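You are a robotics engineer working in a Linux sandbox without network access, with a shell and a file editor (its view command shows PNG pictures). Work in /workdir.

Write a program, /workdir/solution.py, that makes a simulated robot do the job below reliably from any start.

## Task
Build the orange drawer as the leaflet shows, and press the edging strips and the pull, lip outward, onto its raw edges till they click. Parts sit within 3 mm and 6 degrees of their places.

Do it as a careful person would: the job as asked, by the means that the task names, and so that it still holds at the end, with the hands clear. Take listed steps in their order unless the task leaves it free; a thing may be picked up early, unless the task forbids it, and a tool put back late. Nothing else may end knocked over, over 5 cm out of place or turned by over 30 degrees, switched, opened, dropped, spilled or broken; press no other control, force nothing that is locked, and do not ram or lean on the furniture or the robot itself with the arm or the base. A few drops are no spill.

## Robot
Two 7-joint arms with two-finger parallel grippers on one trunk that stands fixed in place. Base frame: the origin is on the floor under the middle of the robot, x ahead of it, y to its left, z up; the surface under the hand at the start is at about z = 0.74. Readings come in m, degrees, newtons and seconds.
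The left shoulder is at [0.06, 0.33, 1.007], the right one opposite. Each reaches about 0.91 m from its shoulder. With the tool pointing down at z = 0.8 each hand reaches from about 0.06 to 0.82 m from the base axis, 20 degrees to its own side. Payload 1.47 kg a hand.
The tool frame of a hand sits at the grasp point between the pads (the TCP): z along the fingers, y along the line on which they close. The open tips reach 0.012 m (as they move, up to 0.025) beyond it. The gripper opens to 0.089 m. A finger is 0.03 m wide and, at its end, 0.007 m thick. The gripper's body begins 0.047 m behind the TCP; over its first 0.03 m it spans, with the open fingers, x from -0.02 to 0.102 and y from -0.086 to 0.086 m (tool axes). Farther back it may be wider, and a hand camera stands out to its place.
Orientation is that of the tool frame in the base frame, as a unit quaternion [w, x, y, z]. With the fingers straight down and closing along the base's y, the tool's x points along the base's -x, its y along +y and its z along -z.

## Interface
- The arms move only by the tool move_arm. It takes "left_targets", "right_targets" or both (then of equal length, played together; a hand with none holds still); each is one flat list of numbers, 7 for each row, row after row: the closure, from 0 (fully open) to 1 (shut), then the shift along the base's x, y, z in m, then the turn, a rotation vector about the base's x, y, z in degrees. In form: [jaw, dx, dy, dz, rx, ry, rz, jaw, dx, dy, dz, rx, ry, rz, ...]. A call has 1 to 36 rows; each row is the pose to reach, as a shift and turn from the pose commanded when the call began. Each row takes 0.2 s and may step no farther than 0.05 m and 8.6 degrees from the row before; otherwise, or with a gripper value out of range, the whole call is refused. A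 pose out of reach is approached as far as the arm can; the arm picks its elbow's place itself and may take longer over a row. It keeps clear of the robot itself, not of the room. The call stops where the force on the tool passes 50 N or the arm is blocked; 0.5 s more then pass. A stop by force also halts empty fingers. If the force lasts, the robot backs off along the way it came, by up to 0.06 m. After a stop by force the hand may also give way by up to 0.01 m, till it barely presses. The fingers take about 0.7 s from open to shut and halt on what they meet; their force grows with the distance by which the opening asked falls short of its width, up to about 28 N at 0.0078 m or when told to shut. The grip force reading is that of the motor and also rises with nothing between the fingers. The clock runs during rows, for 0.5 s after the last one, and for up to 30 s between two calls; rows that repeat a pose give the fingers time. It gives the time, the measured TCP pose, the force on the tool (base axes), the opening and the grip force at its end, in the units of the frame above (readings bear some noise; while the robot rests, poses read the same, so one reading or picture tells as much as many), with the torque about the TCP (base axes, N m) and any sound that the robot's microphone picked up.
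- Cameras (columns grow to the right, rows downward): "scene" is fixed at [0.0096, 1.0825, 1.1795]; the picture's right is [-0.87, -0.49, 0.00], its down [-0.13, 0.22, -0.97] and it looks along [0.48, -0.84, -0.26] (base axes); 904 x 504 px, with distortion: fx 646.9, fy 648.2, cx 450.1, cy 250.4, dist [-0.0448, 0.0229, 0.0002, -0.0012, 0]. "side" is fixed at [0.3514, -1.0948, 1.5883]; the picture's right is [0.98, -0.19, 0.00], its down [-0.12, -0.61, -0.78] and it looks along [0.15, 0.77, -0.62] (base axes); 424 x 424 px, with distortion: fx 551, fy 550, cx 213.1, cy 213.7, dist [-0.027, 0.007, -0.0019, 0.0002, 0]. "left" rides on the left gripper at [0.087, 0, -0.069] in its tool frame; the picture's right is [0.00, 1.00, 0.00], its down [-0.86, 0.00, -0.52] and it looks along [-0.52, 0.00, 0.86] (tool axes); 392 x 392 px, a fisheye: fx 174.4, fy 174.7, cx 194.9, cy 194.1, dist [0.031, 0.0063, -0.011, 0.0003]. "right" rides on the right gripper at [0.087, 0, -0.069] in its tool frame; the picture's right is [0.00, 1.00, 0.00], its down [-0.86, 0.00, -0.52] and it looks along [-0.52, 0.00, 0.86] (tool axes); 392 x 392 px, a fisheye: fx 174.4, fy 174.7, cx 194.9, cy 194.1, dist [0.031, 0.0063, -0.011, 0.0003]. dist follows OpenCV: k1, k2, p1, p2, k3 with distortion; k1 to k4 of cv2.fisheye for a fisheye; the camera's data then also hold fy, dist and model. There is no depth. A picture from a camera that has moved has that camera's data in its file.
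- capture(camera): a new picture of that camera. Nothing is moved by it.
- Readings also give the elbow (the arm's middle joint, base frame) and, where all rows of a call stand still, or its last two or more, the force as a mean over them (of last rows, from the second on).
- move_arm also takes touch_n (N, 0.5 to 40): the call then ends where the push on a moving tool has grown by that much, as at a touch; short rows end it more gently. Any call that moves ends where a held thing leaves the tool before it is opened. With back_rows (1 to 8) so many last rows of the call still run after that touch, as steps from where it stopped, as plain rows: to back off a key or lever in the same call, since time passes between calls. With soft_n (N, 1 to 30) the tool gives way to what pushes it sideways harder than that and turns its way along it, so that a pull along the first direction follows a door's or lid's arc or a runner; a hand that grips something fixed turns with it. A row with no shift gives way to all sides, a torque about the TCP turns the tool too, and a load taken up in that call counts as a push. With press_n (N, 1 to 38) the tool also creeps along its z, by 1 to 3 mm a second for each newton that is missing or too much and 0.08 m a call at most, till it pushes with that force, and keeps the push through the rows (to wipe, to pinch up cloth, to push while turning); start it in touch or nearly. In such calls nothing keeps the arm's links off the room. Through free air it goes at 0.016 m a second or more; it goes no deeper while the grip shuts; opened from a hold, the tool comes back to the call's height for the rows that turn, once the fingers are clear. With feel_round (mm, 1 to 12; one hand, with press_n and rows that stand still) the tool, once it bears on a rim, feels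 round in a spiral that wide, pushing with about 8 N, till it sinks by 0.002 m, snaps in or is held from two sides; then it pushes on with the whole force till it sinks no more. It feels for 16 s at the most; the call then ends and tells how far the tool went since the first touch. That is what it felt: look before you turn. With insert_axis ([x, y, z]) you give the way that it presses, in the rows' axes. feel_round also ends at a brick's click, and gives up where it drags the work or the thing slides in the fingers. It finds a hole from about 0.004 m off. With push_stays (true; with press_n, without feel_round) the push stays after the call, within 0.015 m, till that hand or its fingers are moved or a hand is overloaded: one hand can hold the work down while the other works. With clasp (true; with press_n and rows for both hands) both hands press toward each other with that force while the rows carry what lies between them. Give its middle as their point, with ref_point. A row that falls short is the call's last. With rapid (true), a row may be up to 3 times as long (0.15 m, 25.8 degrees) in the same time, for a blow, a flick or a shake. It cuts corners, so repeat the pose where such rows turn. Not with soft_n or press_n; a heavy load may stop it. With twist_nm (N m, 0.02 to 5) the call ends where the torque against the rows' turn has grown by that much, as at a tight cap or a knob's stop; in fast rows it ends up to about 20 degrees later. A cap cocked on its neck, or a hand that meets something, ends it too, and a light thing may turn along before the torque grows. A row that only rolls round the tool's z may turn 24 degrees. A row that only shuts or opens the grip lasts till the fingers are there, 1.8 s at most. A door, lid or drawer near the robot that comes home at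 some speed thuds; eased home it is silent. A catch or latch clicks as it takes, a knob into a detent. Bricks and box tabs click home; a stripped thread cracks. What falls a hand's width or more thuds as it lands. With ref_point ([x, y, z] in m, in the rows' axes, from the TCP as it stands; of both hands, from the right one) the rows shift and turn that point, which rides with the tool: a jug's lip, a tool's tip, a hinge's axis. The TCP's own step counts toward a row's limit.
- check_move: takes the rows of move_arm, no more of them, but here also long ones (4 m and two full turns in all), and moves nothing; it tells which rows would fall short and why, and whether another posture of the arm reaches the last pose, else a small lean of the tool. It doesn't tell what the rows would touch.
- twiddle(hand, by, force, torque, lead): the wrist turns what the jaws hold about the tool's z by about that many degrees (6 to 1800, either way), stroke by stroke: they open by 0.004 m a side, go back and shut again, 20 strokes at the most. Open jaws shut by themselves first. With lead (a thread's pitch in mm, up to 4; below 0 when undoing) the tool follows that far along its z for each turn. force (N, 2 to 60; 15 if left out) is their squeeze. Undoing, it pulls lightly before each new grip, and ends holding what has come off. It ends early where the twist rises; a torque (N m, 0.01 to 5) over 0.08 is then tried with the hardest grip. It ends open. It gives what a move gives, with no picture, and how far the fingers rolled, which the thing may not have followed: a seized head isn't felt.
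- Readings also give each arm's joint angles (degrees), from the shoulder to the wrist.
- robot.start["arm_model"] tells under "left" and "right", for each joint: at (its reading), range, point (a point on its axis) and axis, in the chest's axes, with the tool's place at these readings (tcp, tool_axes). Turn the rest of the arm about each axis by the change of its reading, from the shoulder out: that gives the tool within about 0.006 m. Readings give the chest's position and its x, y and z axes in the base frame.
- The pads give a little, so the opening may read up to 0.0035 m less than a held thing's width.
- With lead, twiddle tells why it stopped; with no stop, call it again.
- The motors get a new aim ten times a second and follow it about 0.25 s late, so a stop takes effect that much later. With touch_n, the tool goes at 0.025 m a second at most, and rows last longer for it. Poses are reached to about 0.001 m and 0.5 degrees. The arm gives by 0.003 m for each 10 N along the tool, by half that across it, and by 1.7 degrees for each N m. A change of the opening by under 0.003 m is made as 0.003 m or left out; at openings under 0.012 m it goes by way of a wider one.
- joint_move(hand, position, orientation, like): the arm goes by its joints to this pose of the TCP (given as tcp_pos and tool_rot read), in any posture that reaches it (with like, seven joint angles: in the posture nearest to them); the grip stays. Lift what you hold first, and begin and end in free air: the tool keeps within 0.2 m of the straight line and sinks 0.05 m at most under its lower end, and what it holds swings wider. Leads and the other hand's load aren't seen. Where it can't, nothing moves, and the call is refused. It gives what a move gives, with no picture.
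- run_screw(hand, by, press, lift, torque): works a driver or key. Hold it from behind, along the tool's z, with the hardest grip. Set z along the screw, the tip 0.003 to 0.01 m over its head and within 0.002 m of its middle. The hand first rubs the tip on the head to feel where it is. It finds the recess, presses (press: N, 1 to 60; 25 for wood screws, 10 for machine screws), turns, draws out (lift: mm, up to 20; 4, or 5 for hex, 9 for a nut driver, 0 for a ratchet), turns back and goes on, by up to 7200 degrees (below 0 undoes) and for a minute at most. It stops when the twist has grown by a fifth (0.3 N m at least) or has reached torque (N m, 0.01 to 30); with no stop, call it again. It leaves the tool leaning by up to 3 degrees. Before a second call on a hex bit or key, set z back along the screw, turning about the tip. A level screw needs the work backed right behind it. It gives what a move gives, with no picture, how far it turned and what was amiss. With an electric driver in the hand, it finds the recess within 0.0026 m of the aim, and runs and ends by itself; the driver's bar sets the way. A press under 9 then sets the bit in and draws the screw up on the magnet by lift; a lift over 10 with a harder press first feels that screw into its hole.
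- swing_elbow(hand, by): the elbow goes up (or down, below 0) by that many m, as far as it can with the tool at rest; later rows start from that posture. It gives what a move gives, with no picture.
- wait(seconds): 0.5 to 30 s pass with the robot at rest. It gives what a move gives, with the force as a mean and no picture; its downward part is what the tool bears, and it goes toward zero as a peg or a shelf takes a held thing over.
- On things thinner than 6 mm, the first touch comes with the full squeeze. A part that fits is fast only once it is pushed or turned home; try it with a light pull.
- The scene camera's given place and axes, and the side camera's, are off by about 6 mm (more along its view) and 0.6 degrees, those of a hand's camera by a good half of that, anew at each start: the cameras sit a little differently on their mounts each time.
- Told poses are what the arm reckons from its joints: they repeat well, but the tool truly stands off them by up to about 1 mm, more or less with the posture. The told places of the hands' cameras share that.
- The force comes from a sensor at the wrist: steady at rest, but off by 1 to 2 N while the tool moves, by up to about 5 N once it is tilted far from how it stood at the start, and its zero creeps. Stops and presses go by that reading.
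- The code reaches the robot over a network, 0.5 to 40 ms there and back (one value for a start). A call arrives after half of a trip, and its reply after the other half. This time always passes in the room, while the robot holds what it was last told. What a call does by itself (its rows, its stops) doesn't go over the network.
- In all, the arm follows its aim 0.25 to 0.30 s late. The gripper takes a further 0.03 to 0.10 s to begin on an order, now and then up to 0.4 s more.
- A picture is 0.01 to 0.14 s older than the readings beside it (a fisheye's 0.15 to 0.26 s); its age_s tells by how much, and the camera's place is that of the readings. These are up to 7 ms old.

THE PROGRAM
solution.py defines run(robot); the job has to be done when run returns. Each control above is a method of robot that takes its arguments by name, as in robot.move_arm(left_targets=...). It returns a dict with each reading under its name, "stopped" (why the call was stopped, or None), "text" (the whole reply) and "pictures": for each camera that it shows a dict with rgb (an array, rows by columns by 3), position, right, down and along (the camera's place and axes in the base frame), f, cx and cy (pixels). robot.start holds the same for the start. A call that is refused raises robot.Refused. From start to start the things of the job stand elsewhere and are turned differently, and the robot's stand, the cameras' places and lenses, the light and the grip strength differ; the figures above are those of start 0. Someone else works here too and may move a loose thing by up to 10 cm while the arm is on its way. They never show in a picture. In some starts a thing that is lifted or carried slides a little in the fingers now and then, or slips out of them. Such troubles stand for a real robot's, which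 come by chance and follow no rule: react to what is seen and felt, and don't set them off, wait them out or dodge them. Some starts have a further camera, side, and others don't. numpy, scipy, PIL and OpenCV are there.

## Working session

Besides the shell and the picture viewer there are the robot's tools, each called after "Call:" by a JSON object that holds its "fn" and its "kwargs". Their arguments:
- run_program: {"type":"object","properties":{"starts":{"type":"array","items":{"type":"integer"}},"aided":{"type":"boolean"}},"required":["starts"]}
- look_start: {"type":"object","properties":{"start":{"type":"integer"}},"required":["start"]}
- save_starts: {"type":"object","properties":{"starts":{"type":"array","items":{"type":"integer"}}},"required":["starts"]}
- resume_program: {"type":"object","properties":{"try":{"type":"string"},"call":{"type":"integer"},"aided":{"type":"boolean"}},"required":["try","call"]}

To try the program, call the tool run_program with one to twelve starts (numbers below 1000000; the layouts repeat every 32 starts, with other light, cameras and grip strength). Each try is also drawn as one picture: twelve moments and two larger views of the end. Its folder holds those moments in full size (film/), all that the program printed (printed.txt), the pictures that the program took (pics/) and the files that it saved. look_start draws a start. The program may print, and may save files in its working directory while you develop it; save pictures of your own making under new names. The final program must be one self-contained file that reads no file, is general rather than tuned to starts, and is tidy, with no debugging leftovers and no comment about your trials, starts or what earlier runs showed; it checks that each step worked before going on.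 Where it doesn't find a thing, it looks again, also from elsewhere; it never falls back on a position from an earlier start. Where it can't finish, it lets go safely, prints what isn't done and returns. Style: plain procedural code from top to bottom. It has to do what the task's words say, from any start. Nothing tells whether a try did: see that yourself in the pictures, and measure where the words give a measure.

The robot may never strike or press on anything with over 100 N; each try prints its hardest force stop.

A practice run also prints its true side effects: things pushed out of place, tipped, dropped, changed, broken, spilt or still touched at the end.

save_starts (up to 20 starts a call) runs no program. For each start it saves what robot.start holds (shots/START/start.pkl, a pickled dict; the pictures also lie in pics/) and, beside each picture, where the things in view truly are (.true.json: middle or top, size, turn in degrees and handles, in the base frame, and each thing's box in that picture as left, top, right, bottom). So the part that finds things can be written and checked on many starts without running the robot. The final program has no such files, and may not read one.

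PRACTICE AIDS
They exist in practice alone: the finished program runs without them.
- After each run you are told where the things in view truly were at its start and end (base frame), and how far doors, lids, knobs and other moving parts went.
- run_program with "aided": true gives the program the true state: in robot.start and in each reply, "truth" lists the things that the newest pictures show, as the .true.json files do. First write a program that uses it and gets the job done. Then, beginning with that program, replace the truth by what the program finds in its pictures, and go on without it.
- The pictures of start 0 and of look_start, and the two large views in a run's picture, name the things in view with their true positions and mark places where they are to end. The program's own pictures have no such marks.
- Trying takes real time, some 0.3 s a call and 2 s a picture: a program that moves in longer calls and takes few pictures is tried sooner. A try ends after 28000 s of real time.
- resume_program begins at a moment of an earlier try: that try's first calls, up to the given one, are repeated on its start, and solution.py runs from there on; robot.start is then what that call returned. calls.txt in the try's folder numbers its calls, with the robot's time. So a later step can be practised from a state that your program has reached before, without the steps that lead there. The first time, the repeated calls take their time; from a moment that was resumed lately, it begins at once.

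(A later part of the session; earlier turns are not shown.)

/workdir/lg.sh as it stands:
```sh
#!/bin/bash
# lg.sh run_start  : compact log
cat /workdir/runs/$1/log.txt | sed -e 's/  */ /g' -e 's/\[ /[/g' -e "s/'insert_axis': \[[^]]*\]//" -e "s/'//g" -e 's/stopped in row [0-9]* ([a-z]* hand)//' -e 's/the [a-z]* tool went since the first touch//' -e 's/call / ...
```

Call:
{"fn": "run_program", "kwargs": {"starts": [39,42,32,60,19,9,20,21,22,29,30,37], "aided": true}}

```text
start 39: the program ran to its end; ended at 952 s after 568 calls; force stops 0; side effects: none; picture: runs/014_start39/film.png
truly, at the start (base frame, m): drawer bottom middle [0.498, 0.011, 0.753], turned -6.0 degrees; orange drawer front middle [0.681, 0.242, 0.769], turned -82.0 degrees; long drawer back middle [0.525, 0.265, 0.771], turned -90.0 degrees; slotted drawer side middle [0.47, 0.265, 0.771], turned -90.0 degrees; slotted drawer side middle [0.415, 0.265, 0.771], turned -90.0 degrees; long divider middle [0.599, -0.315, 0.765], turned -90.0 degrees; long divider middle [0.638, -0.315, 0.765], turned -90.0 degrees; short divider middle [0.482, -0.315, 0.765], turned -90.0 degrees; short divider middle [0.521, -0.315, 0.765], turned -90.0 degrees; short divider middle [0.56, -0.315, 0.765], turned -90.0 degrees; short edging strip middle [0.322, -0.349, 0.748], turned -95.0 degrees; short edging strip middle [0.404, -0.315, 0.761], turned -90.0 degrees; long edging strip middle [0.443, -0.315, 0.761], turned -90.0 degrees; edge pull strip middle [0.333, 0.261, 0.752], turned 98.0 degrees
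truly, at the end (base frame, m): drawer bottom middle [0.496, 0.013, 0.753], turned -5.0 degrees; orange drawer front middle [0.489, -0.065, 0.785], turned -5.0 degrees; long drawer back middle [0.503, 0.091, 0.781], turned -5.0 degrees; slotted drawer side middle [0.398, 0.022, 0.781], turned -95.0 degrees; slotted drawer side middle [0.594, 0.005, 0.781], turned 85.0 degrees; long divider middle [0.497, 0.037, 0.775], turned 175.0 degrees; long divider middle [0.493, -0.01, 0.775], turned 175.0 degrees; short divider middle [0.495, 0.013, 0.775], turned -95.0 degrees; short divider middle [0.45, 0.018, 0.775], turned -95.0 degrees; short divider middle [0.541, 0.009, 0.775], turned -95.0 degrees; short edging strip middle [0.594, 0.005, 0.808], turned 85.0 degrees; short edging strip middle [0.398, 0.022, 0.808], turned -95.0 degrees; long edging strip middle [0.503, 0.091, 0.808], turned 175.0 degrees; edge pull strip middle [0.488, -0.072, 0.816], turned -5.0 degrees
The arm keeps its posture: it found no way there; nothing moved
The drawer is built.

start 42: the program ran to its end; ended at 1313 s after 775 calls; force stops 0; side effects: none; picture: runs/014_start42/film.png
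truly, at the start (base frame, m): drawer bottom middle [0.704, 0.102, 0.753], turned -89.0 degrees; orange drawer front middle [0.852, 0.494, 0.769], turned 134.0 degrees; long drawer back middle [0.675, 0.415, 0.771], turned -90.0 degrees; slotted drawer side middle [0.783, 0.306, 0.765], turned -23.0 degrees; slotted drawer side middle [0.565, 0.415, 0.771], turned -90.0 degrees; long divider middle [0.749, -0.165, 0.765], turned -90.0 degrees; long divider middle [0.788, -0.165, 0.765], turned -90.0 degrees; short divider middle [0.632, -0.165, 0.765], turned -90.0 degrees; short divider middle [0.671, -0.165, 0.765], turned -90.0 degrees; short divider middle [0.71, -0.165, 0.765], turned -90.0 degrees; short edging strip middle [0.515, -0.165, 0.761], turned -90.0 degrees; short edging strip middle [0.47, -0.125, 0.747], turned -84.0 degrees; long edging strip middle [0.593, -0.165, 0.761], turned -90.0 degrees; edge pull strip middle [0.509, 0.415, 0.761], turned -90.0 degrees
truly, at the end (base frame, m): drawer bottom middle [0.512, 0.105, 0.753], turned -89.0 degrees; orange drawer front middle [0.433, 0.104, 0.785], turned -89.0 degrees; long drawer back middle [0.59, 0.106, 0.781], turned 91.0 degrees; slotted drawer side middle [0.513, 0.007, 0.781], turned 1.0 degrees; slotted drawer side middle [0.511, 0.203, 0.781], turned -179.0 degrees; long divider middle [0.535, 0.105, 0.775], turned -89.0 degrees; long divider middle [0.488, 0.104, 0.775], turned -89.0 degrees; short divider middle [0.512, 0.104, 0.775], turned -179.0 degrees; short divider middle [0.511, 0.15, 0.775], turned -179.0 degrees; short divider middle [0.512, 0.059, 0.775], turned -179.0 degrees; short edging strip middle [0.513, 0.007, 0.808], turned -179.0 degrees; short edging strip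 middle [0.511, 0.203, 0.808], turned -179.0 degrees; long edging strip middle [0.59, 0.106, 0.808], turned -89.0 degrees; edge pull strip middle [0.426, 0.104, 0.816], turned -89.0 degrees
Trouble: the fingers did not get round the short strip
Trouble: the pull does not sit in the fingers as it should
Trouble: the fingers did not get round the pull
Trouble: the pull does not sit in the fingers as it should
Trouble: the pull does not sit in the fingers as it should
Trouble: the pull slipped out of the fingers
The drawer is built.

start 32: the program ran to its end; ended at 715 s after 447 calls; force stops 0; side effects: none; picture: runs/014_start32/film.png
truly, at the start (base frame, m): drawer bottom middle [0.646, -0.079, 0.753], turned 9.0 degrees; orange drawer front middle [0.793, 0.227, 0.769], turned -87.0 degrees; long drawer back middle [0.735, 0.193, 0.765], turned -91.0 degrees; slotted drawer side middle [0.493, 0.071, 0.765], turned -5.0 degrees; slotted drawer side middle [0.515, 0.265, 0.771], turned -90.0 degrees; long divider middle [0.699, -0.315, 0.765], turned -90.0 degrees; long divider middle [0.738, -0.315, 0.765], turned -90.0 degrees; short divider middle [0.582, -0.315, 0.765], turned -90.0 degrees; short divider middle [0.621, -0.315, 0.765], turned -90.0 degrees; short divider middle [0.66, -0.315, 0.765], turned -90.0 degrees; short edging strip middle [0.437, -0.383, 0.746], turned 114.0 degrees; short edging strip middle [0.504, -0.315, 0.761], turned -90.0 degrees; long edging strip middle [0.543, -0.315, 0.761], turned -90.0 degrees; edge pull strip middle [0.459, 0.265, 0.761], turned -90.0 degrees
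truly, at the end (base frame, m): drawer bottom middle [0.446, -0.069, 0.753], turned 1.0 degrees; orange drawer front middle [0.793, 0.227, 0.769], turned -87.0 degrees; long drawer back middle [0.445, 0.009, 0.781], turned 0.0 degrees; slotted drawer side middle [0.348, -0.07, 0.781], turned 91.0 degrees; slotted drawer side middle [0.515, 0.265, 0.771], turned -90.0 degrees; long divider middle [0.699, -0.315, 0.765], turned -90.0 degrees; long divider middle [0.738, -0.315, 0.765], turned -90.0 degrees; short divider middle [0.582, -0.315, 0.765], turned -90.0 degrees; short divider middle [0.621, -0.315, 0.765], turned -90.0 degrees; short divider middle [0.66, -0.315, 0.765], turned -90.0 degrees; short edging strip middle [0.437, -0.383, 0.746], turned 114.0 degrees; short edging strip middle [0.504, -0.315, 0.761], turned -90.0 degrees; long edging strip middle [0.543, -0.315, 0.761], turned -90.0 degrees; edge pull strip middle [0.459, 0.265, 0.761], turned -90.0 degrees
Trouble: the side is not in its place
Trouble: the side is not in its place
Trouble: the side is not in its place
Trouble: the side is not in its place
Trouble: the side is not in its place
Trouble: the side is not in its place
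Not done: side, side, front, long divider, long divider, short divider, short divider, short divider, long strip, short strip, short strip, pull

start 60: the program ran to its end; ended at 1042 s after 623 calls; force stops 0; side effects: none; picture: runs/014_start60/film.png
truly, at the start (base frame, m): drawer bottom middle [0.622, -0.006, 0.753], turned 92.0 degrees; orange drawer front middle [0.767, 0.418, 0.769], turned -27.0 degrees; long drawer back middle [0.779, -0.045, 0.765], turned -69.0 degrees; slotted drawer side middle [0.652, 0.188, 0.765], turned -101.0 degrees; slotted drawer side middle [0.547, 0.171, 0.765], turned -160.0 degrees; long divider middle [0.749, -0.265, 0.765], turned -90.0 degrees; long divider middle [0.788, -0.265, 0.765], turned -90.0 degrees; short divider middle [0.632, -0.265, 0.765], turned -90.0 degrees; short divider middle [0.671, -0.265, 0.765], turned -90.0 degrees; short divider middle [0.71, -0.265, 0.765], turned -90.0 degrees; short edging strip middle [0.464, -0.254, 0.747], turned 96.0 degrees; short edging strip middle [0.554, -0.265, 0.761], turned -90.0 degrees; long edging strip middle [0.593, -0.265, 0.761], turned -90.0 degrees; edge pull strip middle [0.508, 0.414, 0.757], turned -89.0 degrees
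truly, at the end (base frame, m): drawer bottom middle [0.55, 0.008, 0.753], turned 91.0 degrees; orange drawer front middle [0.629, 0.009, 0.785], turned -89.0 degrees; long drawer back middle [0.472, 0.008, 0.781], turned -89.0 degrees; slotted drawer side middle [0.549, 0.107, 0.781], turned -179.0 degrees; slotted drawer side middle [0.551, -0.089, 0.781], turned 1.0 degrees; long divider middle [0.527, 0.008, 0.775], turned -89.0 degrees; long divider middle [0.574, 0.008, 0.775], turned 91.0 degrees; short divider middle [0.55, 0.008, 0.775], turned -179.0 degrees; short divider middle [0.551, -0.038, 0.775], turned -179.0 degrees; short divider middle [0.55, 0.054, 0.775], turned -179.0 degrees; short edging strip middle [0.549, 0.107, 0.808], turned 1.0 degrees; short edging strip middle [0.551, -0.089, 0.808], turned -179.0 degrees; long edging strip middle [0.472, 0.008, 0.808], turned -89.0 degrees; edge pull strip middle [0.636, 0.009, 0.816], turned 91.0 degrees
Trouble: the drawer is no longer where it was seen
Trouble: the long divider slipped out of the fingers
The drawer is built.

start 19: the program ran to its end; ended at 641 s after 385 calls; force stops 0; side effects: none; picture: runs/014_start19/film.png
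truly, at the start (base frame, m): drawer bottom middle [0.622, -0.061, 0.753], turned -83.0 degrees; orange drawer front middle [0.777, 0.093, 0.769], turned 106.0 degrees; long drawer back middle [0.512, 0.098, 0.765], turned 174.0 degrees; slotted drawer side middle [0.462, -0.053, 0.765], turned 62.0 degrees; slotted drawer side middle [0.515, 0.265, 0.771], turned -90.0 degrees; long divider middle [0.699, -0.315, 0.765], turned -90.0 degrees; long divider middle [0.738, -0.315, 0.765], turned -90.0 degrees; short divider middle [0.582, -0.315, 0.765], turned -90.0 degrees; short divider middle [0.621, -0.315, 0.765], turned -90.0 degrees; short divider middle [0.66, -0.315, 0.765], turned -90.0 degrees; short edging strip middle [0.434, -0.406, 0.747], turned 121.0 degrees; short edging strip middle [0.504, -0.315, 0.761], turned -90.0 degrees; long edging strip middle [0.543, -0.315, 0.761], turned -90.0 degrees; edge pull strip middle [0.459, 0.265, 0.761], turned -90.0 degrees
truly, at the end (base frame, m): drawer bottom middle [0.527, -0.053, 0.753], turned -81.0 degrees; orange drawer front middle [0.777, 0.093, 0.769], turned 106.0 degrees; long drawer back middle [0.604, -0.041, 0.781], turned 99.0 degrees; slotted drawer side middle [0.582, 0.143, 0.765], turned -179.0 degrees; slotted drawer side middle [0.548, -0.183, 0.748], turned 9.0 degrees; long divider middle [0.699, -0.315, 0.765], turned -90.0 degrees; long divider middle [0.738, -0.315, 0.765], turned -90.0 degrees; short divider middle [0.582, -0.315, 0.765], turned -90.0 degrees; short divider middle [0.621, -0.315, 0.765], turned -90.0 degrees; short divider middle [0.66, -0.315, 0.765], turned -90.0 degrees; short edging strip middle [0.434, -0.406, 0.747], turned 121.0 degrees; short edging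 strip middle [0.504, -0.315, 0.761], turned -90.0 degrees; long edging strip middle [0.543, -0.32, 0.761], turned -90.0 degrees; edge pull strip middle [0.459, 0.265, 0.761], turned -90.0 degrees
Trouble: the side is not in its place
Trouble: the drawer is no longer where it was seen
Trouble: the drawer is no longer where it was seen
Trouble: the drawer is no longer where it was seen
Trouble: the drawer is no longer where it was seen
Trouble: the side slipped out of the fingers
Not done: side, front, long divider, long divider, short divider, short divider, short divider, long strip, short strip, short strip, pull

start 9: the program ran to its end; ended at 1370 s after 846 calls; force stops 2, the hardest at 55 N; side effects: none; picture: runs/014_start9/film.png
truly, at the start (base frame, m): drawer bottom middle [0.572, 0.102, 0.753], turned 29.0 degrees; orange drawer front middle [0.692, 0.469, 0.769], turned 84.0 degrees; long drawer back middle [0.573, 0.498, 0.77], turned -87.0 degrees; slotted drawer side middle [0.52, 0.415, 0.771], turned -90.0 degrees; slotted drawer side middle [0.465, 0.415, 0.771], turned -90.0 degrees; long divider middle [0.649, -0.165, 0.765], turned -90.0 degrees; long divider middle [0.688, -0.165, 0.765], turned -90.0 degrees; short divider middle [0.532, -0.165, 0.765], turned -90.0 degrees; short divider middle [0.571, -0.165, 0.765], turned -90.0 degrees; short divider middle [0.61, -0.165, 0.765], turned -90.0 degrees; short edging strip middle [0.379, -0.016, 0.747], turned 106.0 degrees; short edging strip middle [0.454, -0.165, 0.761], turned -90.0 degrees; long edging strip middle [0.376, -0.211, 0.748], turned 94.0 degrees; edge pull strip middle [0.409, 0.415, 0.761], turned -90.0 degrees
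truly, at the end (base frame, m): drawer bottom middle [0.412, 0.05, 0.753], turned 26.0 degrees; orange drawer front middle [0.446, -0.022, 0.785], turned 26.0 degrees; long drawer back middle [0.377, 0.12, 0.781], turned -154.0 degrees; slotted drawer side middle [0.5, 0.092, 0.781], turned 116.0 degrees; slotted drawer side middle [0.323, 0.007, 0.781], turned -64.0 degrees; long divider middle [0.401, 0.07, 0.775], turned -154.0 degrees; long divider middle [0.421, 0.028, 0.775], turned -154.0 degrees; short divider middle [0.411, 0.05, 0.775], turned -64.0 degrees; short divider middle [0.37, 0.03, 0.775], turned -64.0 degrees; short divider middle [0.452, 0.069, 0.775], turned -64.0 degrees; short edging strip middle [0.323, 0.007, 0.808], turned 116.0 degrees; short edging strip middle [0.5, 0.092, 0.808], turned -64.0 degrees; long edging strip middle [0.377, 0.12, 0.808], turned 26.0 degrees; edge pull strip middle [0.449, -0.028, 0.816], turned 26.0 degrees
Trouble: the side is not in its place
Trouble: the side is not in its place
Trouble: the side is not in its place
Trouble: the side is not in its place
The drawer is built.

start 20: the program ran to its end; ended at 1025 s after 619 calls; force stops 0; side effects: none; picture: runs/014_start20/film.png
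truly, at the start (base frame, m): drawer bottom middle [0.55, 0.113, 0.753], turned 178.0 degrees; orange drawer front middle [0.745, 0.496, 0.769], turned -54.0 degrees; long drawer back middle [0.727, 0.227, 0.765], turned 91.0 degrees; slotted drawer side middle [0.52, 0.415, 0.771], turned -90.0 degrees; slotted drawer side middle [0.464, 0.327, 0.769], turned -92.0 degrees; long divider middle [0.649, -0.165, 0.765], turned -90.0 degrees; long divider middle [0.688, -0.165, 0.765], turned -90.0 degrees; short divider middle [0.532, -0.165, 0.765], turned -90.0 degrees; short divider middle [0.571, -0.165, 0.765], turned -90.0 degrees; short divider middle [0.61, -0.165, 0.765], turned -90.0 degrees; short edging strip middle [0.4, 0.05, 0.747], turned -79.0 degrees; short edging strip middle [0.406, -0.257, 0.747], turned 150.0 degrees; long edging strip middle [0.56, -0.023, 0.747], turned 178.0 degrees; edge pull strip middle [0.409, 0.415, 0.761], turned -90.0 degrees
truly, at the end (base frame, m): drawer bottom middle [0.485, 0.117, 0.753], turned 178.0 degrees; orange drawer front middle [0.488, 0.195, 0.785], turned -2.0 degrees; long drawer back middle [0.482, 0.039, 0.781], turned 177.0 degrees; slotted drawer side middle [0.387, 0.121, 0.781], turned -92.0 degrees; slotted drawer side middle [0.583, 0.112, 0.781], turned 88.0 degrees; long divider middle [0.484, 0.093, 0.775], turned 178.0 degrees; long divider middle [0.486, 0.14, 0.775], turned 178.0 degrees; short divider middle [0.485, 0.117, 0.775], turned -93.0 degrees; short divider middle [0.531, 0.115, 0.775], turned -92.0 degrees; short divider middle [0.439, 0.119, 0.775], turned -93.0 degrees; short edging strip middle [0.583, 0.112, 0.808], turned -92.0 degrees; short edging strip middle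 [0.387, 0.121, 0.808], turned -92.0 degrees; long edging strip middle [0.482, 0.039, 0.808], turned 177.0 degrees; edge pull strip middle [0.489, 0.202, 0.816], turned 178.0 degrees
The drawer is built.

start 21: the program ran to its end; ended at 942 s after 546 calls; force stops 0; side effects: none; picture: runs/014_start21/film.png
truly, at the start (base frame, m): drawer bottom middle [0.623, 0.028, 0.753], turned 99.0 degrees; orange drawer front middle [0.704, 0.403, 0.773], turned 25.0 degrees; long drawer back middle [0.601, 0.25, 0.765], turned -2.0 degrees; slotted drawer side middle [0.52, 0.365, 0.771], turned -90.0 degrees; slotted drawer side middle [0.498, 0.192, 0.765], turned 165.0 degrees; long divider middle [0.649, -0.215, 0.765], turned -90.0 degrees; long divider middle [0.688, -0.215, 0.765], turned -90.0 degrees; short divider middle [0.532, -0.215, 0.765], turned -90.0 degrees; short divider middle [0.571, -0.215, 0.765], turned -90.0 degrees; short divider middle [0.61, -0.215, 0.765], turned -90.0 degrees; short edging strip middle [0.415, -0.215, 0.761], turned -90.0 degrees; short edging strip middle [0.454, -0.215, 0.761], turned -90.0 degrees; long edging strip middle [0.493, -0.215, 0.761], turned -90.0 degrees; edge pull strip middle [0.379, 0.225, 0.746], turned 85.0 degrees; leaflet middle [0.845, 0.03, 0.873], turned -91.0 degrees
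truly, at the end (base frame, m): drawer bottom middle [0.571, 0.041, 0.753], turned 106.0 degrees; orange drawer front middle [0.647, 0.063, 0.785], turned -74.0 degrees; long drawer back middle [0.496, 0.019, 0.781], turned -74.0 degrees; slotted drawer side middle [0.543, 0.135, 0.781], turned -164.0 degrees; slotted drawer side middle [0.598, -0.053, 0.781], turned 16.0 degrees; long divider middle [0.548, 0.034, 0.775], turned -74.0 degrees; long divider middle [0.594, 0.047, 0.775], turned -74.0 degrees; short divider middle [0.558, 0.085, 0.775], turned -164.0 degrees; short divider middle [0.571, 0.041, 0.775], turned -164.0 degrees; short divider middle [0.584, -0.003, 0.775], turned -164.0 degrees; short edging strip middle [0.543, 0.135, 0.808], turned -164.0 degrees; short edging strip middle [0.598, -0.053, 0.808], turned -164.0 degrees; long edging strip middle [0.496, 0.019, 0.808], turned -74.0 degrees; edge pull strip middle [0.653, 0.065, 0.816], turned 106.0 degrees
The drawer is built.

start 22: the program ran to its end; ended at 1129 s after 682 calls; force stops 0; side effects: none; picture: runs/014_start22/film.png
truly, at the start (base frame, m): drawer bottom middle [0.627, 0.108, 0.753], turned -79.0 degrees; orange drawer front middle [0.804, 0.221, 0.769], turned -89.0 degrees; long drawer back middle [0.676, 0.46, 0.769], turned 95.0 degrees; slotted drawer side middle [0.663, 0.279, 0.765], turned 15.0 degrees; slotted drawer side middle [0.515, 0.365, 0.771], turned -90.0 degrees; long divider middle [0.699, -0.215, 0.765], turned -90.0 degrees; long divider middle [0.738, -0.215, 0.765], turned -90.0 degrees; short divider middle [0.582, -0.215, 0.765], turned -90.0 degrees; short divider middle [0.621, -0.215, 0.765], turned -90.0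 degrees; short divider middle [0.66, -0.215, 0.765], turned -90.0 degrees; short edging strip middle [0.465, -0.215, 0.761], turned -90.0 degrees; short edging strip middle [0.504, -0.215, 0.761], turned -90.0 degrees; long edging strip middle [0.447, -0.008, 0.747], turned 72.0 degrees; edge pull strip middle [0.459, 0.365, 0.761], turned -90.0 degrees
truly, at the end (base frame, m): drawer bottom middle [0.491, 0.115, 0.753], turned -73.0 degrees; orange drawer front middle [0.415, 0.092, 0.785], turned -73.0 degrees; long drawer back middle [0.566, 0.137, 0.781], turned -73.0 degrees; slotted drawer side middle [0.463, 0.209, 0.781], turned -163.0 degrees; slotted drawer side middle [0.519, 0.021, 0.781], turned 17.0 degrees; long divider middle [0.513, 0.122, 0.775], turned -73.0 degrees; long divider middle [0.468, 0.108, 0.775], turned -73.0 degrees; short divider middle [0.491, 0.115, 0.775], turned -163.0 degrees; short divider middle [0.478, 0.159, 0.775], turned -163.0 degrees; short divider middle [0.504, 0.071, 0.775], turned -163.0 degrees; short edging strip middle [0.465, -0.215, 0.761], turned -90.0 degrees; short edging strip middle [0.504, -0.215, 0.761], turned -90.0 degrees; long edging strip middle [0.403, 0.067, 0.746], turned 105.0 degrees; edge pull strip middle [0.459, 0.365, 0.761], turned -90.0 degrees
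Trouble: the fingers did not get round the long strip
Trouble: the fingers did not get round the long strip
Trouble: the fingers did not get round the long strip
Trouble: the fingers did not get round the long strip
Trouble: the fingers did not get round the long strip
Trouble: the fingers did not get round the long strip
Trouble: the fingers did not get round the long strip
Not done: long strip, short strip, short strip, pull

start 29: the program ran to its end; ended at 915 s after 532 calls; force stops 0; side effects: none; picture: runs/014_start29/film.png
truly, at the start (base frame, m): drawer bottom middle [0.551, -0.013, 0.753], turned 152.0 degrees; orange drawer front middle [0.68, 0.265, 0.775], turned -90.0 degrees; long drawer back middle [0.625, 0.265, 0.771], turned -90.0 degrees; slotted drawer side middle [0.57, 0.265, 0.771], turned -90.0 degrees; slotted drawer side middle [0.807, 0.222, 0.765], turned -19.0 degrees; long divider middle [0.699, -0.315, 0.765], turned -90.0 degrees; long divider middle [0.738, -0.315, 0.765], turned -90.0 degrees; short divider middle [0.582, -0.315, 0.765], turned -90.0 degrees; short divider middle [0.621, -0.317, 0.765], turned -90.0 degrees; short divider middle [0.66, -0.315, 0.765], turned -90.0 degrees; short edging strip middle [0.429, -0.245, 0.748], turned 79.0 degrees; short edging strip middle [0.504, -0.315, 0.761], turned -90.0 degrees; long edging strip middle [0.543, -0.315, 0.761], turned -90.0 degrees; edge pull strip middle [0.459, 0.265, 0.761], turned -90.0 degrees
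truly, at the end (base frame, m): drawer bottom middle [0.548, -0.009, 0.753], turned 152.0 degrees; orange drawer front middle [0.585, 0.061, 0.785], turned -28.0 degrees; long drawer back middle [0.511, -0.078, 0.781], turned -28.0 degrees; slotted drawer side middle [0.634, -0.055, 0.781], turned 62.0 degrees; slotted drawer side middle [0.461, 0.037, 0.781], turned -118.0 degrees; long divider middle [0.537, -0.03, 0.775], turned 152.0 degrees; long divider middle [0.559, 0.012, 0.775], turned 152.0 degrees; short divider middle [0.547, -0.009, 0.775], turned -118.0 degrees; short divider middle [0.588, -0.03, 0.775], turned -118.0 degrees; short divider middle [0.507, 0.013, 0.775], turned -118.0 degrees; short edging strip middle [0.634, -0.055, 0.808], turned -118.0 degrees; short edging strip middle [0.461, 0.037, 0.808], turned -118.0 degrees; long edging strip middle [0.511, -0.078, 0.808], turned 152.0 degrees; edge pull strip middle [0.588, 0.067, 0.816], turned 152.0 degrees
The drawer is built.

start 30: the program ran to its end; ended at 1043 s after 641 calls; force stops 0; side effects: none; picture: runs/014_start30/film.png
truly, at the start (base frame, m): drawer bottom middle [0.675, 0.004, 0.753], turned 177.0 degrees; orange drawer front middle [0.734, 0.37, 0.769], turned -96.0 degrees; long drawer back middle [0.65, 0.167, 0.765], turned -23.0 degrees; slotted drawer side middle [0.57, 0.365, 0.771], turned -90.0 degrees; slotted drawer side middle [0.465, 0.15, 0.765], turned 22.0 degrees; long divider middle [0.699, -0.215, 0.765], turned -90.0 degrees; long divider middle [0.738, -0.215, 0.765], turned -90.0 degrees; short divider middle [0.582, -0.215, 0.765], turned -90.0 degrees; short divider middle [0.621, -0.215, 0.765], turned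 -90.0 degrees; short divider middle [0.66, -0.215, 0.765], turned -90.0 degrees; short edging strip middle [0.465, -0.215, 0.761], turned -90.0 degrees; short edging strip middle [0.453, 0.018, 0.747], turned -136.0 degrees; long edging strip middle [0.543, -0.215, 0.761], turned -90.0 degrees; edge pull strip middle [0.459, 0.365, 0.761], turned -90.0 degrees
truly, at the end (base frame, m): drawer bottom middle [0.555, 0.017, 0.753], turned 177.0 degrees; orange drawer front middle [0.559, 0.096, 0.785], turned 177.0 degrees; long drawer back middle [0.551, -0.061, 0.781], turned -3.0 degrees; slotted drawer side middle [0.653, 0.011, 0.781], turned 87.0 degrees; slotted drawer side middle [0.457, 0.022, 0.781], turned -93.0 degrees; long divider middle [0.554, -0.007, 0.775], turned 177.0 degrees; long divider middle [0.556, 0.04, 0.775], turned 177.0 degrees; short divider middle [0.555, 0.017, 0.775], turned -93.0 degrees; short divider middle [0.601, 0.014, 0.775], turned -93.0 degrees; short divider middle [0.509, 0.019, 0.775], turned -93.0 degrees; short edging strip middle [0.457, 0.022, 0.808], turned -93.0 degrees; short edging strip middle [0.653, 0.011, 0.808], turned -93.0 degrees; long edging strip middle [0.551, -0.061, 0.808], turned 177.0 degrees; edge pull strip middle [0.559, 0.102, 0.816], turned 177.0 degrees
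The drawer is built.

start 37: the program ran to its end; ended at 1499 s after 952 calls; force stops 0; side effects: none; picture: runs/014_start37/film.png
truly, at the start (base frame, m): drawer bottom middle [0.649, 0.074, 0.753], turned -44.0 degrees; orange drawer front middle [0.68, 0.365, 0.775], turned -90.0 degrees; long drawer back middle [0.625, 0.365, 0.771], turned -90.0 degrees; slotted drawer side middle [0.57, 0.365, 0.771], turned -90.0 degrees; slotted drawer side middle [0.878, 0.364, 0.765], turned 103.0 degrees; long divider middle [0.699, -0.215, 0.765], turned -90.0 degrees; long divider middle [0.738, -0.215, 0.765], turned -90.0 degrees; short divider middle [0.582, -0.215, 0.765], turned -90.0 degrees; short divider middle [0.621, -0.215, 0.765], turned -90.0 degrees; short divider middle [0.66, -0.215, 0.765], turned -90.0 degrees; short edging strip middle [0.437, -0.016, 0.747], turned 59.0 degrees; short edging strip middle [0.471, -0.217, 0.753], turned -177.0 degrees; long edging strip middle [0.787, -0.252, 0.747], turned -90.0 degrees; edge pull strip middle [0.52, 0.436, 0.759], turned 90.0 degrees
truly, at the end (base frame, m): drawer bottom middle [0.505, 0.083, 0.753], turned -44.0 degrees; orange drawer front middle [0.68, 0.365, 0.775], turned -90.0 degrees; long drawer back middle [0.559, 0.139, 0.781], turned 136.0 degrees; slotted drawer side middle [0.444, 0.142, 0.781], turned -134.0 degrees; slotted drawer side middle [0.599, -0.009, 0.748], turned 46.0 degrees; long divider middle [0.699, -0.215, 0.765], turned -90.0 degrees; long divider middle [0.738, -0.215, 0.765], turned -90.0 degrees; short divider middle [0.582, -0.215, 0.765], turned -90.0 degrees; short divider middle [0.621, -0.215, 0.765], turned -90.0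 degrees; short divider middle [0.66, -0.215, 0.765], turned -90.0 degrees; short edging strip middle [0.479, -0.12, 0.747], turned 0.0 degrees; short edging strip middle [0.471, -0.217, 0.753], turned -177.0 degrees; long edging strip middle [0.787, -0.252, 0.747], turned -90.0 degrees; edge pull strip middle [0.52, 0.436, 0.759], turned 90.0 degrees
Trouble: the side is not in its place
Trouble: no side is to be seen
Trouble: no side is to be seen
Trouble: no side is to be seen
Trouble: no side is to be seen
Trouble: no side is to be seen
Not done: side, front, long divider, long divider, short divider, short divider, short divider, long strip, short strip, short strip, pull
```

```bash
cd /workdir; ./lg.sh 014_start32 | awk '/pick left side/{c++} c==1' | cut -c1-170 | head -60
```

```text
[104 p34] pick left side 0.82 0.61 [1.58 0.19 -0.3 0.02 0.04 0.36] roll 0 along 0 cost -3.59
[105 p34] left {touch_n: 8} [492.5 71.3 827.6] [-0.4, -0.2, -0.4] [0.03, -0.05, 0.0] 32.0 
[106 p34] left {touch_n: 6} [492.7 71.2 787.3] [-0.3, -0.2, -0.1] [0.03, -0.05, 0.0] 32.0 
[107 p34] gripped 15.9 of 16.0 [-0.3 -0.2 0.5] [0.04, -0.06, -0.01]
[110 p35] held 0.78 0.7 [-0.22 0.74 0.25 0.1 -0.13 -0.42]
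[110 p35] drawer 0.86 [-4.68 3.6 -0.92 1.02]
[111 p35] left {touch_n: 4} [356.8 -81.3 858.6] [-0.4, -0.2, -1.0] [0.04, -0.05, 0.0] 15.9 
[112 p35] left {touch_n: 4} [356.2 -81.4 819.5] [-0.6, -0.1, -1.0] [0.01, -0.08, 0.0] 15.9 
[113 p36] held 0.8 0.66 [-0.04 -0.02 -0.04 0.06 -0.11 -0.02]
[113 p36] drawer 0.83 [0.29 0.72 1.69 0.02]
[114 p36] left {touch_n: 2.5} [356.8 -79.8 817.6] [-0.3, 0.0, -1.0] [0.0, -0.04, -0.01] 15.9 
[114 p36] stage 14.0 False [1.23 0.01 -0.13 -0.04]
[115 p36] left {touch_n: 2.5} [357.1 -78.4 812.9] [-0.5, 0.0, -0.9] [0.0, -0.07, 0.0] 15.9 : TOUCH
[115 p36] stage 0.0 False [-0.13 0.46 9.17 -0.04]
[117 p36] left {touch_n: 2.5} [356.6 -78.6 804.1] [0.0, -0.1, -0.6] [0.06, -0.02, -0.02] 15.9 
[117 p36] stage 0.0 True [0.01 -0.06 0.37 0.13]
[118 p36] left {touch_n: 6} [356.6 -78.6 803.6] [0.0, -0.2, -0.2] [0.07, -0.03, -0.02] 15.9 : TOUCH
[118 p36] pushed -0.13 False
[122 p37] drawer 0.86 [0.19 -0.15 -0.4 -0.09]
[125 p37] left {touch_n: 4} [360.8 -120.6 830.3] [-0.3, -0.3, 0.3] [0.03, -0.05, 0.0] 0.0 : TOUCH
[126 p37] left {press_n: 28, } [353.2 -120.1 824.4] [-11.2, 3.4, 27.6] [-0.01, 0.1, 0.05] 0.0 
[129 p37] left {touch_n: 4} [351.3 -37. 830.5] [-0.5, -0.3, 0.6] [0.02, -0.05, 0.0] 0.0 : TOUCH
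[130 p37] left {press_n: 28, } [340.6 -36.1 818.2] [-16.1, 1.8, 24.0] [0.06, 0.21, -0.12] 0.0 
[131 p37] TROUBLE the side is not in its place
[138 p40] drawer [453.14 -69.64 756.79 0.09 0.18 5.08] [0.28 0.37 0.67 0.67 0.67 0.3 0.27 0.67 0.67 0.66 0.27 0.34]
[148 p45] found side -44/42/43(350,-59,827 r-0 m3) -36/42/32(546,-306,776 r90 m1) -19/61/42(624,-308,777 r96 m11) -18/28/26(549,-350,772 r90 m0) -16/43/52(543,163,814 r19
[158 p50] examined side 0.75 0.56 roll 0.6 margin 42
[169 p55] examined side 0.76 0.37 roll -0.11 margin 31
```

```bash
cd /workdir && for s in 19 37; do echo == $s; ./lg.sh 014_start$s | grep -B22 -m1 TROUBLE | cut -c1-150; done
```

```text
== 19
[152 p44] left {press_n: 28, } [474.1 25.9 830. ] [-3.0, -2.1, 30.8] [-0.06, 0.25, 0.03] 0.0 
[155 p44] left {touch_n: 4} [557.2 38. 830.3] [-0.5, -0.2, 0.3] [0.06, -0.09, 0.02] 0.0 : TOUCH
[156 p44] left {press_n: 28, } [556.6 38.9 829.7] [-2.0, -1.3, 29.6] [0.01, 0.06, 0.04] 0.0 
[157 p44] PRESSED side [-0.42 -0.8 ] False
[159 p45] pick left side 0.81 0.57 [0.08 0.51 0.12 0.03 -0.07 -0.03] roll 0 along 0 cost -3.23
[160 p45] left {touch_n: 8} [514.8 265.6 834.3] [-0.5, -0.4, -0.2] [0.05, -0.08, 0.01] 31.9 
[161 p45] left {touch_n: 6} [515.6 265.5 794.7] [-0.5, -0.4, -0.1] [0.03, -0.08, 0.01] 31.9 
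[162 p45] gripped 15.9 of 16.0 [-1.1 -0.1 -0.2] [0.02, -0.02, 0.02]
[165 p46] held 0.83 0.71 [0.44 -0.1 4.85 -0. -0.24 0.33]
[165 p46] drawer 0.7 [-1.61 0.56 -0.14 0.22]
[166 p46] left {touch_n: 4} [542.4 -160.5 866.2] [-0.7, -0.6, -1.0] [0.06, -0.09, 0.01] 15.9 
[167 p46] left {touch_n: 4} [542.1 -160.6 827.1] [-0.7, -0.3, -1.0] [0.02, -0.09, 0.0] 15.9 
[168 p47] held 0.83 0.76 [-0.15 0.05 0.24 -0.02 -0.18 -0.04]
[168 p47] drawer 0.69 [0.58 -0.64 0.7 -0.09]
[169 p47] left {touch_n: 2.5} [543.6 -161.8 824.7] [-0.5, -0.3, -1.0] [0.04, -0.07, 0.02] 15.9 
[169 p47] stage 14.0 False [-0.33 -0.19 0.66 -0.07]
[170 p47] left {touch_n: 2.5} [543.9 -162. 810.5] [-0.6, -0.2, -0.9] [0.03, -0.09, -0.01] 15.9 
[170 p47] stage 0.0 False [-0.07 -0.43 0.46 0.04]
[171 p47] left {touch_n: 6} [544.2 -161.9 810. ] [-0.7, -0.2, 0.1] [0.05, -0.13, 0.0] 15.9 : TOUCH
[171 p47] pushed -0.04 False
[175 p48] drawer 0.72 [0.04 0.11 -0.59 0. ]
[178 p48] left {touch_n: 4} [585.2 -154.9 822.5] [-0.5, -0.2, -0.2] [0.02, -0.08, 0.02] 0.0 
[179 p48] TROUBLE the side is not in its place
== 37
[153 p44] left {press_n: 28, } [413.3 114.4 830. ] [-4.3, 1.2, 30.9] [0.04, 0.13, 0.02] 0.0 
[156 p44] left {touch_n: 4} [472. 174.8 830.6] [-0.3, -0.7, 0.1] [0.12, -0.02, 0.02] 0.0 : TOUCH
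[157 p44] left {press_n: 28, } [472.1 174.6 830.1] [-4.9, 1.3, 31.3] [0.06, 0.14, 0.06] 0.0 
[158 p44] PRESSED side [-0.4 -0.33] False
[160 p45] pick left side 0.83 0.69 [0.37 1.38 0.15 -0.08 0.16 -0.14] roll 0 along 0 cost 5.04
[161 p45] left {touch_n: 8} [870.4 363.9 826.8] [-0.6, -0.6, 0.2] [0.09, -0.07, 0.06] 36.7 
[162 p45] left {touch_n: 6} [870.2 364.1 803.2] [-0.7, -0.7, -0.3] [0.11, -0.1, 0.07] 36.7 
[163 p45] gripped 16.0 of 16.0 [-1.6 -0.7 2.7] [0.1, -0.05, 0.06]
[166 p46] held 0.73 0.56 [0.31 0.44 1.89 0.03 1.37 0.23]
[166 p46] drawer 0.71 [4.53 -0.42 -0.75 -0.24]
[167 p46] left {touch_n: 4} [583.5 3.7 880.7] [0.0, -0.6, -0.5] [0.1, 0.03, 0.01] 16.0 
[168 p46] left {touch_n: 4} [584. 4.2 841.4] [0.0, -0.7, -0.3] [0.1, 0.01, 0.02] 16.0 
[169 p47] held 0.83 0.7 [-0.03 -0. 0.04 0.02 -0.22 -0.02]
[169 p47] drawer 0.69 [0.12 0.09 0.03 0.09]
[170 p47] left {touch_n: 2.5} [586. 5.3 837.6] [0.0, -0.6, -0.2] [0.1, 0.01, 0.02] 16.0 
[170 p47] stage 14.0 False [-0.42 -0.57 0.04 -0.24]
[171 p47] left {touch_n: 2.5} [586.3 5.8 824.2] [0.0, -0.8, 0.3] [0.11, -0.05, 0.0] 16.0 : TOUCH
[171 p47] stage 0.0 False [0.15 -0.43 0.64 0.16]
[172 p47] left {touch_n: 6} [586.2 5.7 823.8] [-0.3, -0.4, 0.4] [0.09, 0.04, 0.02] 16.0 : TOUCH
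[172 p47] pushed 0.24 False
[176 p48] drawer 0.68 [0.17 -0.14 0.59 0.05]
[179 p48] left {touch_n: 4} [614.5 33.7 822. ] [-0.2, -0.8, 0.2] [0.11, -0.02, 0.0] 0.0 
[180 p48] TROUBLE the side is not in its place
```

```bash
cd /workdir && for s in 32 19 37 9 22 42 30 20 21 60; do echo == $s; ./lg.sh 014_start$s | grep -A4 -E "DRAG" | grep -v "touch_n: 6" | cut -c1-120; done
```

```text
== 32
[58 p26] DRAG 120.0 right edge 380.79
[62 p26] right {touch_n: 4} [646.1 -79.7 780.2] [0.0, -0.3, 0.5] [0.0, 0.03, 0.0] 0.0 : TOUCH
[63 p26] right {press_n: 25, } [529.5 -80. 780.5] [5.1, 1.0, 21.4] [-0.06, 0.21, 0.04] 0.0 
[70 p29] drawer [457.77 -71.48 757. -0.14 -0.19 5.16] [0.17 0.22 0.22 0.22 0.18 0.16 0.14 0.26 0.76 0.76 0.26 0.27]
== 19
[77 p28] DRAG 85.0 right edge 387.81
[82 p28] right {touch_n: 4} [622.9 -60. 780.4] [-0.4, 0.6, 0.1] [-0.11, -0.03, 0.01] 0.0 : TOUCH
[83 p28] right {press_n: 25, } [541.2 -59.1 780.5] [2.9, 0.1, 24.1] [-0.21, 0.03, 0.12] 0.0 
[90 p31] drawer [533.7 -62.64 756.14 -0.15 -0.29 -81.91] [0.16 0.19 0.64 0.64 0.64 0.28 0.19 0.2 0.26 0.18 0.64 0.64]
== 37
[81 p33] DRAG 130.0 left edge 389.43
[84 p33] SHORT left [169.2, -53.3, -124.7, 75.3, -43.5, 73.2, 1.4] [-0.17 0.45 0. -0.04 -0.11 -0.12]
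[87 p33] UNWIND left [23.2, 19.7, 0.4, 73.0, 0.0, 87.3, -20.5] [-0.26 -0.19 0. -0.11 0.04 0.03]
[90 p33] left {touch_n: 4} [649.8 73.4 780.4] [0.0, -0.4, 0.5] [0.05, -0.05, 0.02] 0.0 : TOUCH
== 9
[81 p33] DRAG 100.0 left edge 336.95
[86 p33] left {touch_n: 4} [572.4 102.8 780. ] [0.2, 0.4, 0.7] [-0.05, 0.02, 0.0] 0.0 : TOUCH
[87 p33] left {press_n: 25, } [477.6 101.3 779.9] [7.4, -0.3, 21.6] [-0.13, 0.15, -0.01] 0.0 
[95 p36] drawer [408.18 51.44 755.57 -0.03 0.19 30.58] [0.1 0.12 0.17 0.2 0.2 0.12 0.12 0.76 0.76 0.76 0.29 0.33]
== 22
[84 p35] DRAG 125.0 left edge 386.64
[89 p35] left {touch_n: 4} [627.7 108.8 780.4] [-0.3, 0.2, 0.7] [-0.01, -0.04, 0.01] 0.0 : TOUCH
[90 p35] left {press_n: 25, } [505.9 108.2 780.3] [2.9, 0.2, 22.2] [0.2, 0.0, -0.09] 0.0 
[98 p38] drawer [500.17 110.93 757.11 -0.08 -0.06 -73.87] [0.21 0.26 0.27 0.69 0.69 0.34 0.24 0.27 0.27 0.3 0.19 0.19]
== 42
[58 p26] DRAG 175.0 left edge 438.91
[61 p26] SHORT left [172.7, -63.0, -122.1, 57.2, -49.9, 81.0, -50.0] [-0.23 -0.4 -0.3 0.24 0.08 -0.05]
[64 p26] UNWIND left [17.1, 19.6, 3.3, 73.1, -1.2, 87.2, -68.8] [0.16 0.25 0.2 0.08 -0.08 0.19]
[67 p26] left {touch_n: 4} [704.1 102. 780.4] [-0.5, -0.5, 0.5] [0.06, -0.06, 0.01] 0.0 : TOUCH
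== 30
[81 p33] DRAG 105.0 left edge 385.27
[86 p33] left {touch_n: 4} [675.5 4.6 780.6] [-0.4, 0.0, 0.7] [0.03, -0.04, 0.01] 0.0 : TOUCH
[87 p33] left {press_n: 25, } [573.1 3.1 780.6] [2.5, -0.8, 24.2] [0.03, 0.26, -0.02] 0.0 
[95 p36] drawer [565.62 8.97 754.81 0.06 -0.12 178.01] [0.22 0.22 0.74 0.74 0.74 0.22 0.22 0.73 0.74 0.74 0.16 0.24]
== 20
[81 p33] DRAG 55.0 left edge 334.41
[86 p33] left {touch_n: 4} [549.5 112. 780. ] [-0.2, 0.5, 0.9] [-0.07, 0.02, 0.01] 0.0 : TOUCH
[87 p33] left {press_n: 25, } [497.6 110.1 780.3] [1.2, -0.4, 23.9] [-0.02, 0.34, -0.03] 0.0 
[95 p36] drawer [491.12 113.79 755.14 -0. -0.13 177.69] [0.16 0.21 0.74 0.74 0.74 0.2 0.21 0.28 0.28 0.19 0.75 0.74]
== 21
[58 p26] DRAG 30.0 left edge 333.98
[61 p26] SHORT left [171.2, -55.3, -120.0, 76.3, -47.6, 74.8, -28.5] [-0.61 0.49 0.4 0.01 -0.16 -0.07]
[64 p26] UNWIND left [27.3, 19.9, 1.0, 72.5, -0.3, 87.6, -52.4] [0.12 -0.58 -0.3 -0.16 -0.01 0.18]
[67 p26] left {touch_n: 4} [624. 28.8 780.3] [-0.1, 0.0, 0.8] [0.0, -0.04, 0.0] 0.0 : TOUCH
== 60
[62 p26] DRAG 45.0 right edge 436.23
[66 p26] right {touch_n: 4} [621.6 -6.2 780.2] [-0.3, -0.5, 1.0] [0.04, 0.01, -0.02] 0.0 : TOUCH
[67 p26] right {press_n: 25, } [579.6 -7.6 780.1] [2.9, -0.7, 24.0] [-0.21, -0.03, 0.07] 0.0 
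[74 p29] drawer [572.84 -7.78 755.09 -0.19 0.01 91.34] [0.24 0.25 0.81 0.81 0.81 0.25 0.24 0.81 0.81 0.81 0.21 0.28]
```

```bash
cd /workdir && for s in 19 37; do echo == $s; ./lg.sh 014_start$s | grep -E "drawer|mount|pick" | head -16 | cut -c1-100; done; cat dev/v1.py
```

```text
== 19
[9 p2] drawer [625.16 -60.71 754.78 0.25 -0.09 -83.14] [0.13 0.14 0.17 0.15 0.18 0.17 0.17 0.18 0.24
[21 p8] mount right [-0.86 2.1 -1.53 -0.16 0.16 -0.58] [622.4 -61.51 756. 0. 0. -82.59] 6
[34 p14] mount left [-2.53 -1.31 -1.8 0.12 0.19 -0.13] [622.81 -60.66 756. 0. 0. -82.96] 6
[66 p27] pick left side 0.84 0.69 [0.81 0.31 -0.5 0.01 -0.09 -0.24] roll 0 along 0 cost -3.38
[90 p31] drawer [533.7 -62.64 756.14 -0.15 -0.29 -81.91] [0.16 0.19 0.64 0.64 0.64 0.28 0.19 0.2 0.2
[93 p32] pick left back 0.88 0.79 [-0.76 -0.41 -0.28 0. 0.08 -0.13] roll 0 along 0 cost -3.56
[99 p33] drawer 0.85 [-1.52 1.92 0.52 -0.12]
[102 p34] drawer 0.86 [0.71 -2.14 -0.67 -0.14]
[109 p35] drawer 0.87 [0.4 -0.12 0.26 0.11]
[130 p41] pick left side 0.82 0.64 [-0.02 -0.34 -0.31 -0.02 -0.06 -0.15] roll 0 along 0 cost -3.58
[136 p42] drawer 0.57 [1.06 -5.19 0.27 1.02]
[139 p43] drawer 0.6 [2.3 0.5 0.25 0.14]
[148 p44] drawer 0.61 [-0.57 0.58 -0.32 -0.49]
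[159 p45] pick left side 0.81 0.57 [0.08 0.51 0.12 0.03 -0.07 -0.03] roll 0 along 0 cost -3.23
[165 p46] drawer 0.7 [-1.61 0.56 -0.14 0.22]
[168 p47] drawer 0.69 [0.58 -0.64 0.7 -0.09]
== 37
[8 p2] drawer [645.17 74.15 753.85 0.37 -0.04 -43.85] [0.07 0.07 0.08 0.07 0.06 0.09 0.07 0.19 0.26 
[20 p8] mount right [-1.07 -3.92 -3.39 0.1 0.13 0.23] [649.58 73.59 756. 0. 0. -44.27] 6
[33 p14] mount left [2.47 -1.57 -7.1 0.12 0.44 -0.3 ] [649.43 73.81 756. 0. 0. -44.02] 6
[70 p32] pick right short strip 0.79 0.68 [0.5 -0.02 0.25 0. 0.09 -0.1 ] roll 0 along 0 cost -1.45
[99 p36] drawer [515.11 77.52 756.31 -0.01 0.13 -45.37] [0.23 0.36 0.73 0.74 0.73 0.17 0.22 0.25 0.2
[102 p37] pick left back 0.87 0.79 [0.62 -0.34 0.52 0. -0.07 -0.17] roll 0 along 0 cost -3.21
[108 p38] drawer 0.74 [0.9 -1.5 0.43 -0.32]
[111 p39] drawer 0.77 [-1.16 -0.02 -0.07 0.51]
[120 p40] drawer 0.78 [1.11 0.58 0. 0.19]
[131 p41] pick left side 0.87 0.8 [0.34 -0.31 0.54 0.02 -0.07 -0.07] roll 0 along 0 cost -3.06
[137 p42] drawer 0.56 [0.67 -2.24 -0.26 1.09]
[140 p43] drawer 0.61 [0.75 -0.42 0.36 -0.02]
[149 p44] drawer 0.62 [-3.81 0.5 0.05 -0.32]
[160 p45] pick left side 0.83 0.69 [0.37 1.38 0.15 -0.08 0.16 -0.14] roll 0 along 0 cost 5.04
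[166 p46] drawer 0.71 [4.53 -0.42 -0.75 -0.24]
[169 p47] drawer 0.69 [0.12 0.09 0.03 0.09]
from off import *
# v1.py run:pic[+]  ('+' draws the state noted at the following picture)
ims=[];C={}
for a in sys.argv[2:]:
    r,i=a.split(':'); r=r.replace('_','_start'); P=C[r]=C.get(r) or pics(r); n=i.count('+'); i=int(i.strip('+'))
    at(P[i+n]); p=P[i]; it=state_items(p); o=OTHER[p.hand]
    if cell.held[o]: it.append((alone(cell.held[o].kind),cell.aim[o]@cell.held[o].grip))
    ims.append(cv2.resize(draw(p,it,3),(int(sys.argv[1]),)*2,interpolation=cv2.INTER_AREA))
sheet(ims,min(len(ims),max(1,1900//int(sys.argv[1]))))
```

```bash
cd /workdir && sed -n 60,70p runs/014_start32/calls.txt | cut -c1-400; ./lg.sh 014_start19 | sed -n '/^\[109/,/^\[131/p' | cut -c1-140; cat > solution.py <<'E'
import numpy as np
def run(robot):
    def show(tag, r, hand='right'):
        t = robot.capture(camera='scene')['truth']
        d = [(x['centre'], x['yaw']) for x in t if x['name']=='drawer bottom']
        print(tag, r['time_s'], r[hand+'_tcp_pos'], r[hand+'_force'], d)
    show('start', robot.start)
    show('wait', robot.wait(seconds=1))
    show('still', robot.move_arm(right_targets=[1,0,0,0,0,0,0]*2))
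    for i in range(5):
        show('up', robot.move_arm(right_targets=[1,0,0,0.002,0,0,0]*2))
E
```

```text
60 111.0 s move_arm
61 113.9 s move_arm
62 116.2 s move_arm
63 121.0 s move_arm
64 122.2 s move_arm
65 124.4 s move_arm
66 124.4 s capture
67 125.8 s move_arm
68 125.8 s capture
69 127.6 s move_arm
70 127.6 s capture
[109 p35] drawer 0.87 [0.4 -0.12 0.26 0.11]
[112 p35] left {touch_n: 4} [601.9 10.9 830.3] [-0.8, -0.3, 0.5] [0.02, -0.1, 0.0] 0.0 : TOUCH
[113 p35] left {press_n: 28, } [601.3 11.1 829.7] [-0.1, -3.6, 28.0] [0.17, -0.05, -0.03] 0.0 
[116 p35] left {touch_n: 4} [619. -114.9 830.4] [-0.4, -0.2, 0.8] [0.01, -0.08, 0.01] 0.0 : TOUCH
[117 p35] left {press_n: 28, } [617.4 -114.6 830. ] [3.4, -3.1, 26.3] [0.25, -0.16, -0.01] 0.0 
[118 p35] PRESSED back [-0.82 -0.67] False
[128 p40] examined side 0.81 0.72 roll 0.37 margin 49
[130 p41] pick left side 0.82 0.64 [-0.02 -0.34 -0.31 -0.02 -0.06 -0.15] roll 0 along 0 cost -3.58
[131 p41] left {touch_n: 8} [581.4 400. 828.9] [-0.5, -0.2, 0.0] [0.02, -0.07, 0.0] 32.5 
```

Call:
{"fn": "resume_program", "kwargs": {"try": "014_start32", "call": 63, "aided": true}}

```text
start 32: the program ran to its end; ended at 129 s after 15 calls; force stops 0; side effects: dr bottom is still touched; picture: runs/015_start32/film.png
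truly, at the start (base frame, m): drawer bottom middle [0.646, -0.079, 0.753], turned 9.0 degrees; orange drawer front middle [0.793, 0.227, 0.769], turned -87.0 degrees; long drawer back middle [0.735, 0.193, 0.765], turned -91.0 degrees; slotted drawer side middle [0.493, 0.071, 0.765], turned -5.0 degrees; slotted drawer side middle [0.515, 0.265, 0.771], turned -90.0 degrees; long divider middle [0.699, -0.315, 0.765], turned -90.0 degrees; long divider middle [0.738, -0.315, 0.765], turned -90.0 degrees; short divider middle [0.582, -0.315, 0.765], turned -90.0 degrees; short divider middle [0.621, -0.315, 0.765], turned -90.0 degrees; short divider middle [0.66, -0.315, 0.765], turned -90.0 degrees; short edging strip middle [0.437, -0.383, 0.746], turned 114.0 degrees; short edging strip middle [0.504, -0.315, 0.761], turned -90.0 degrees; long edging strip middle [0.543, -0.315, 0.761], turned -90.0 degrees; edge pull strip middle [0.459, 0.265, 0.761], turned -90.0 degrees
truly, at the end (base frame, m): drawer bottom middle [0.459, -0.071, 0.753], turned 5.0 degrees; orange drawer front middle [0.793, 0.227, 0.769], turned -87.0 degrees; long drawer back middle [0.735, 0.193, 0.765], turned -91.0 degrees; slotted drawer side middle [0.493, 0.071, 0.765], turned -5.0 degrees; slotted drawer side middle [0.515, 0.265, 0.771], turned -90.0 degrees; long divider middle [0.699, -0.315, 0.765], turned -90.0 degrees; long divider middle [0.738, -0.315, 0.765], turned -90.0 degrees; short divider middle [0.582, -0.315, 0.765], turned -90.0 degrees; short divider middle [0.621, -0.315, 0.765], turned -90.0 degrees; short divider middle [0.66, -0.315, 0.765], turned -90.0 degrees; short edging strip middle [0.437, -0.383, 0.746], turned 114.0 degrees; short edging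 strip middle [0.504, -0.315, 0.761], turned -90.0 degrees; long edging strip middle [0.543, -0.315, 0.761], turned -90.0 degrees; edge pull strip middle [0.459, 0.265, 0.761], turned -90.0 degrees; leaflet middle [0.947, 0.031, 0.873], turned -83.0 degrees
start 121.0 [0.5295, -0.0801, 0.7805] [5.1, 1.0, 21.4] [([0.464, -0.07, 0.753], 5.0)]
wait 122.6 [0.5295, -0.0801, 0.7805] [5.6, 1.5, 20.6] [([0.464, -0.07, 0.753], 5.0)]
still 123.6 [0.5295, -0.0801, 0.7805] [5.6, 1.3, 20.8] [([0.464, -0.07, 0.753], 5.0)]
up 124.6 [0.5295, -0.0801, 0.7805] [6.6, 1.5, 18.5] [([0.464, -0.07, 0.753], 5.0)]
up 125.7 [0.5291, -0.0802, 0.7806] [7.6, 1.7, 14.8] [([0.463, -0.07, 0.753], 5.0)]
up 126.7 [0.5254, -0.0807, 0.7802] [1.2, -0.2, 13.0] [([0.459, -0.071, 0.753], 5.0)]
up 127.7 [0.5254, -0.0807, 0.7802] [2.9, 0.3, 8.8] [([0.459, -0.071, 0.753], 5.0)]
up 128.7 [0.5245, -0.0807, 0.7804] [3.4, 0.2, 5.5] [([0.459, -0.071, 0.753], 5.0)]
```

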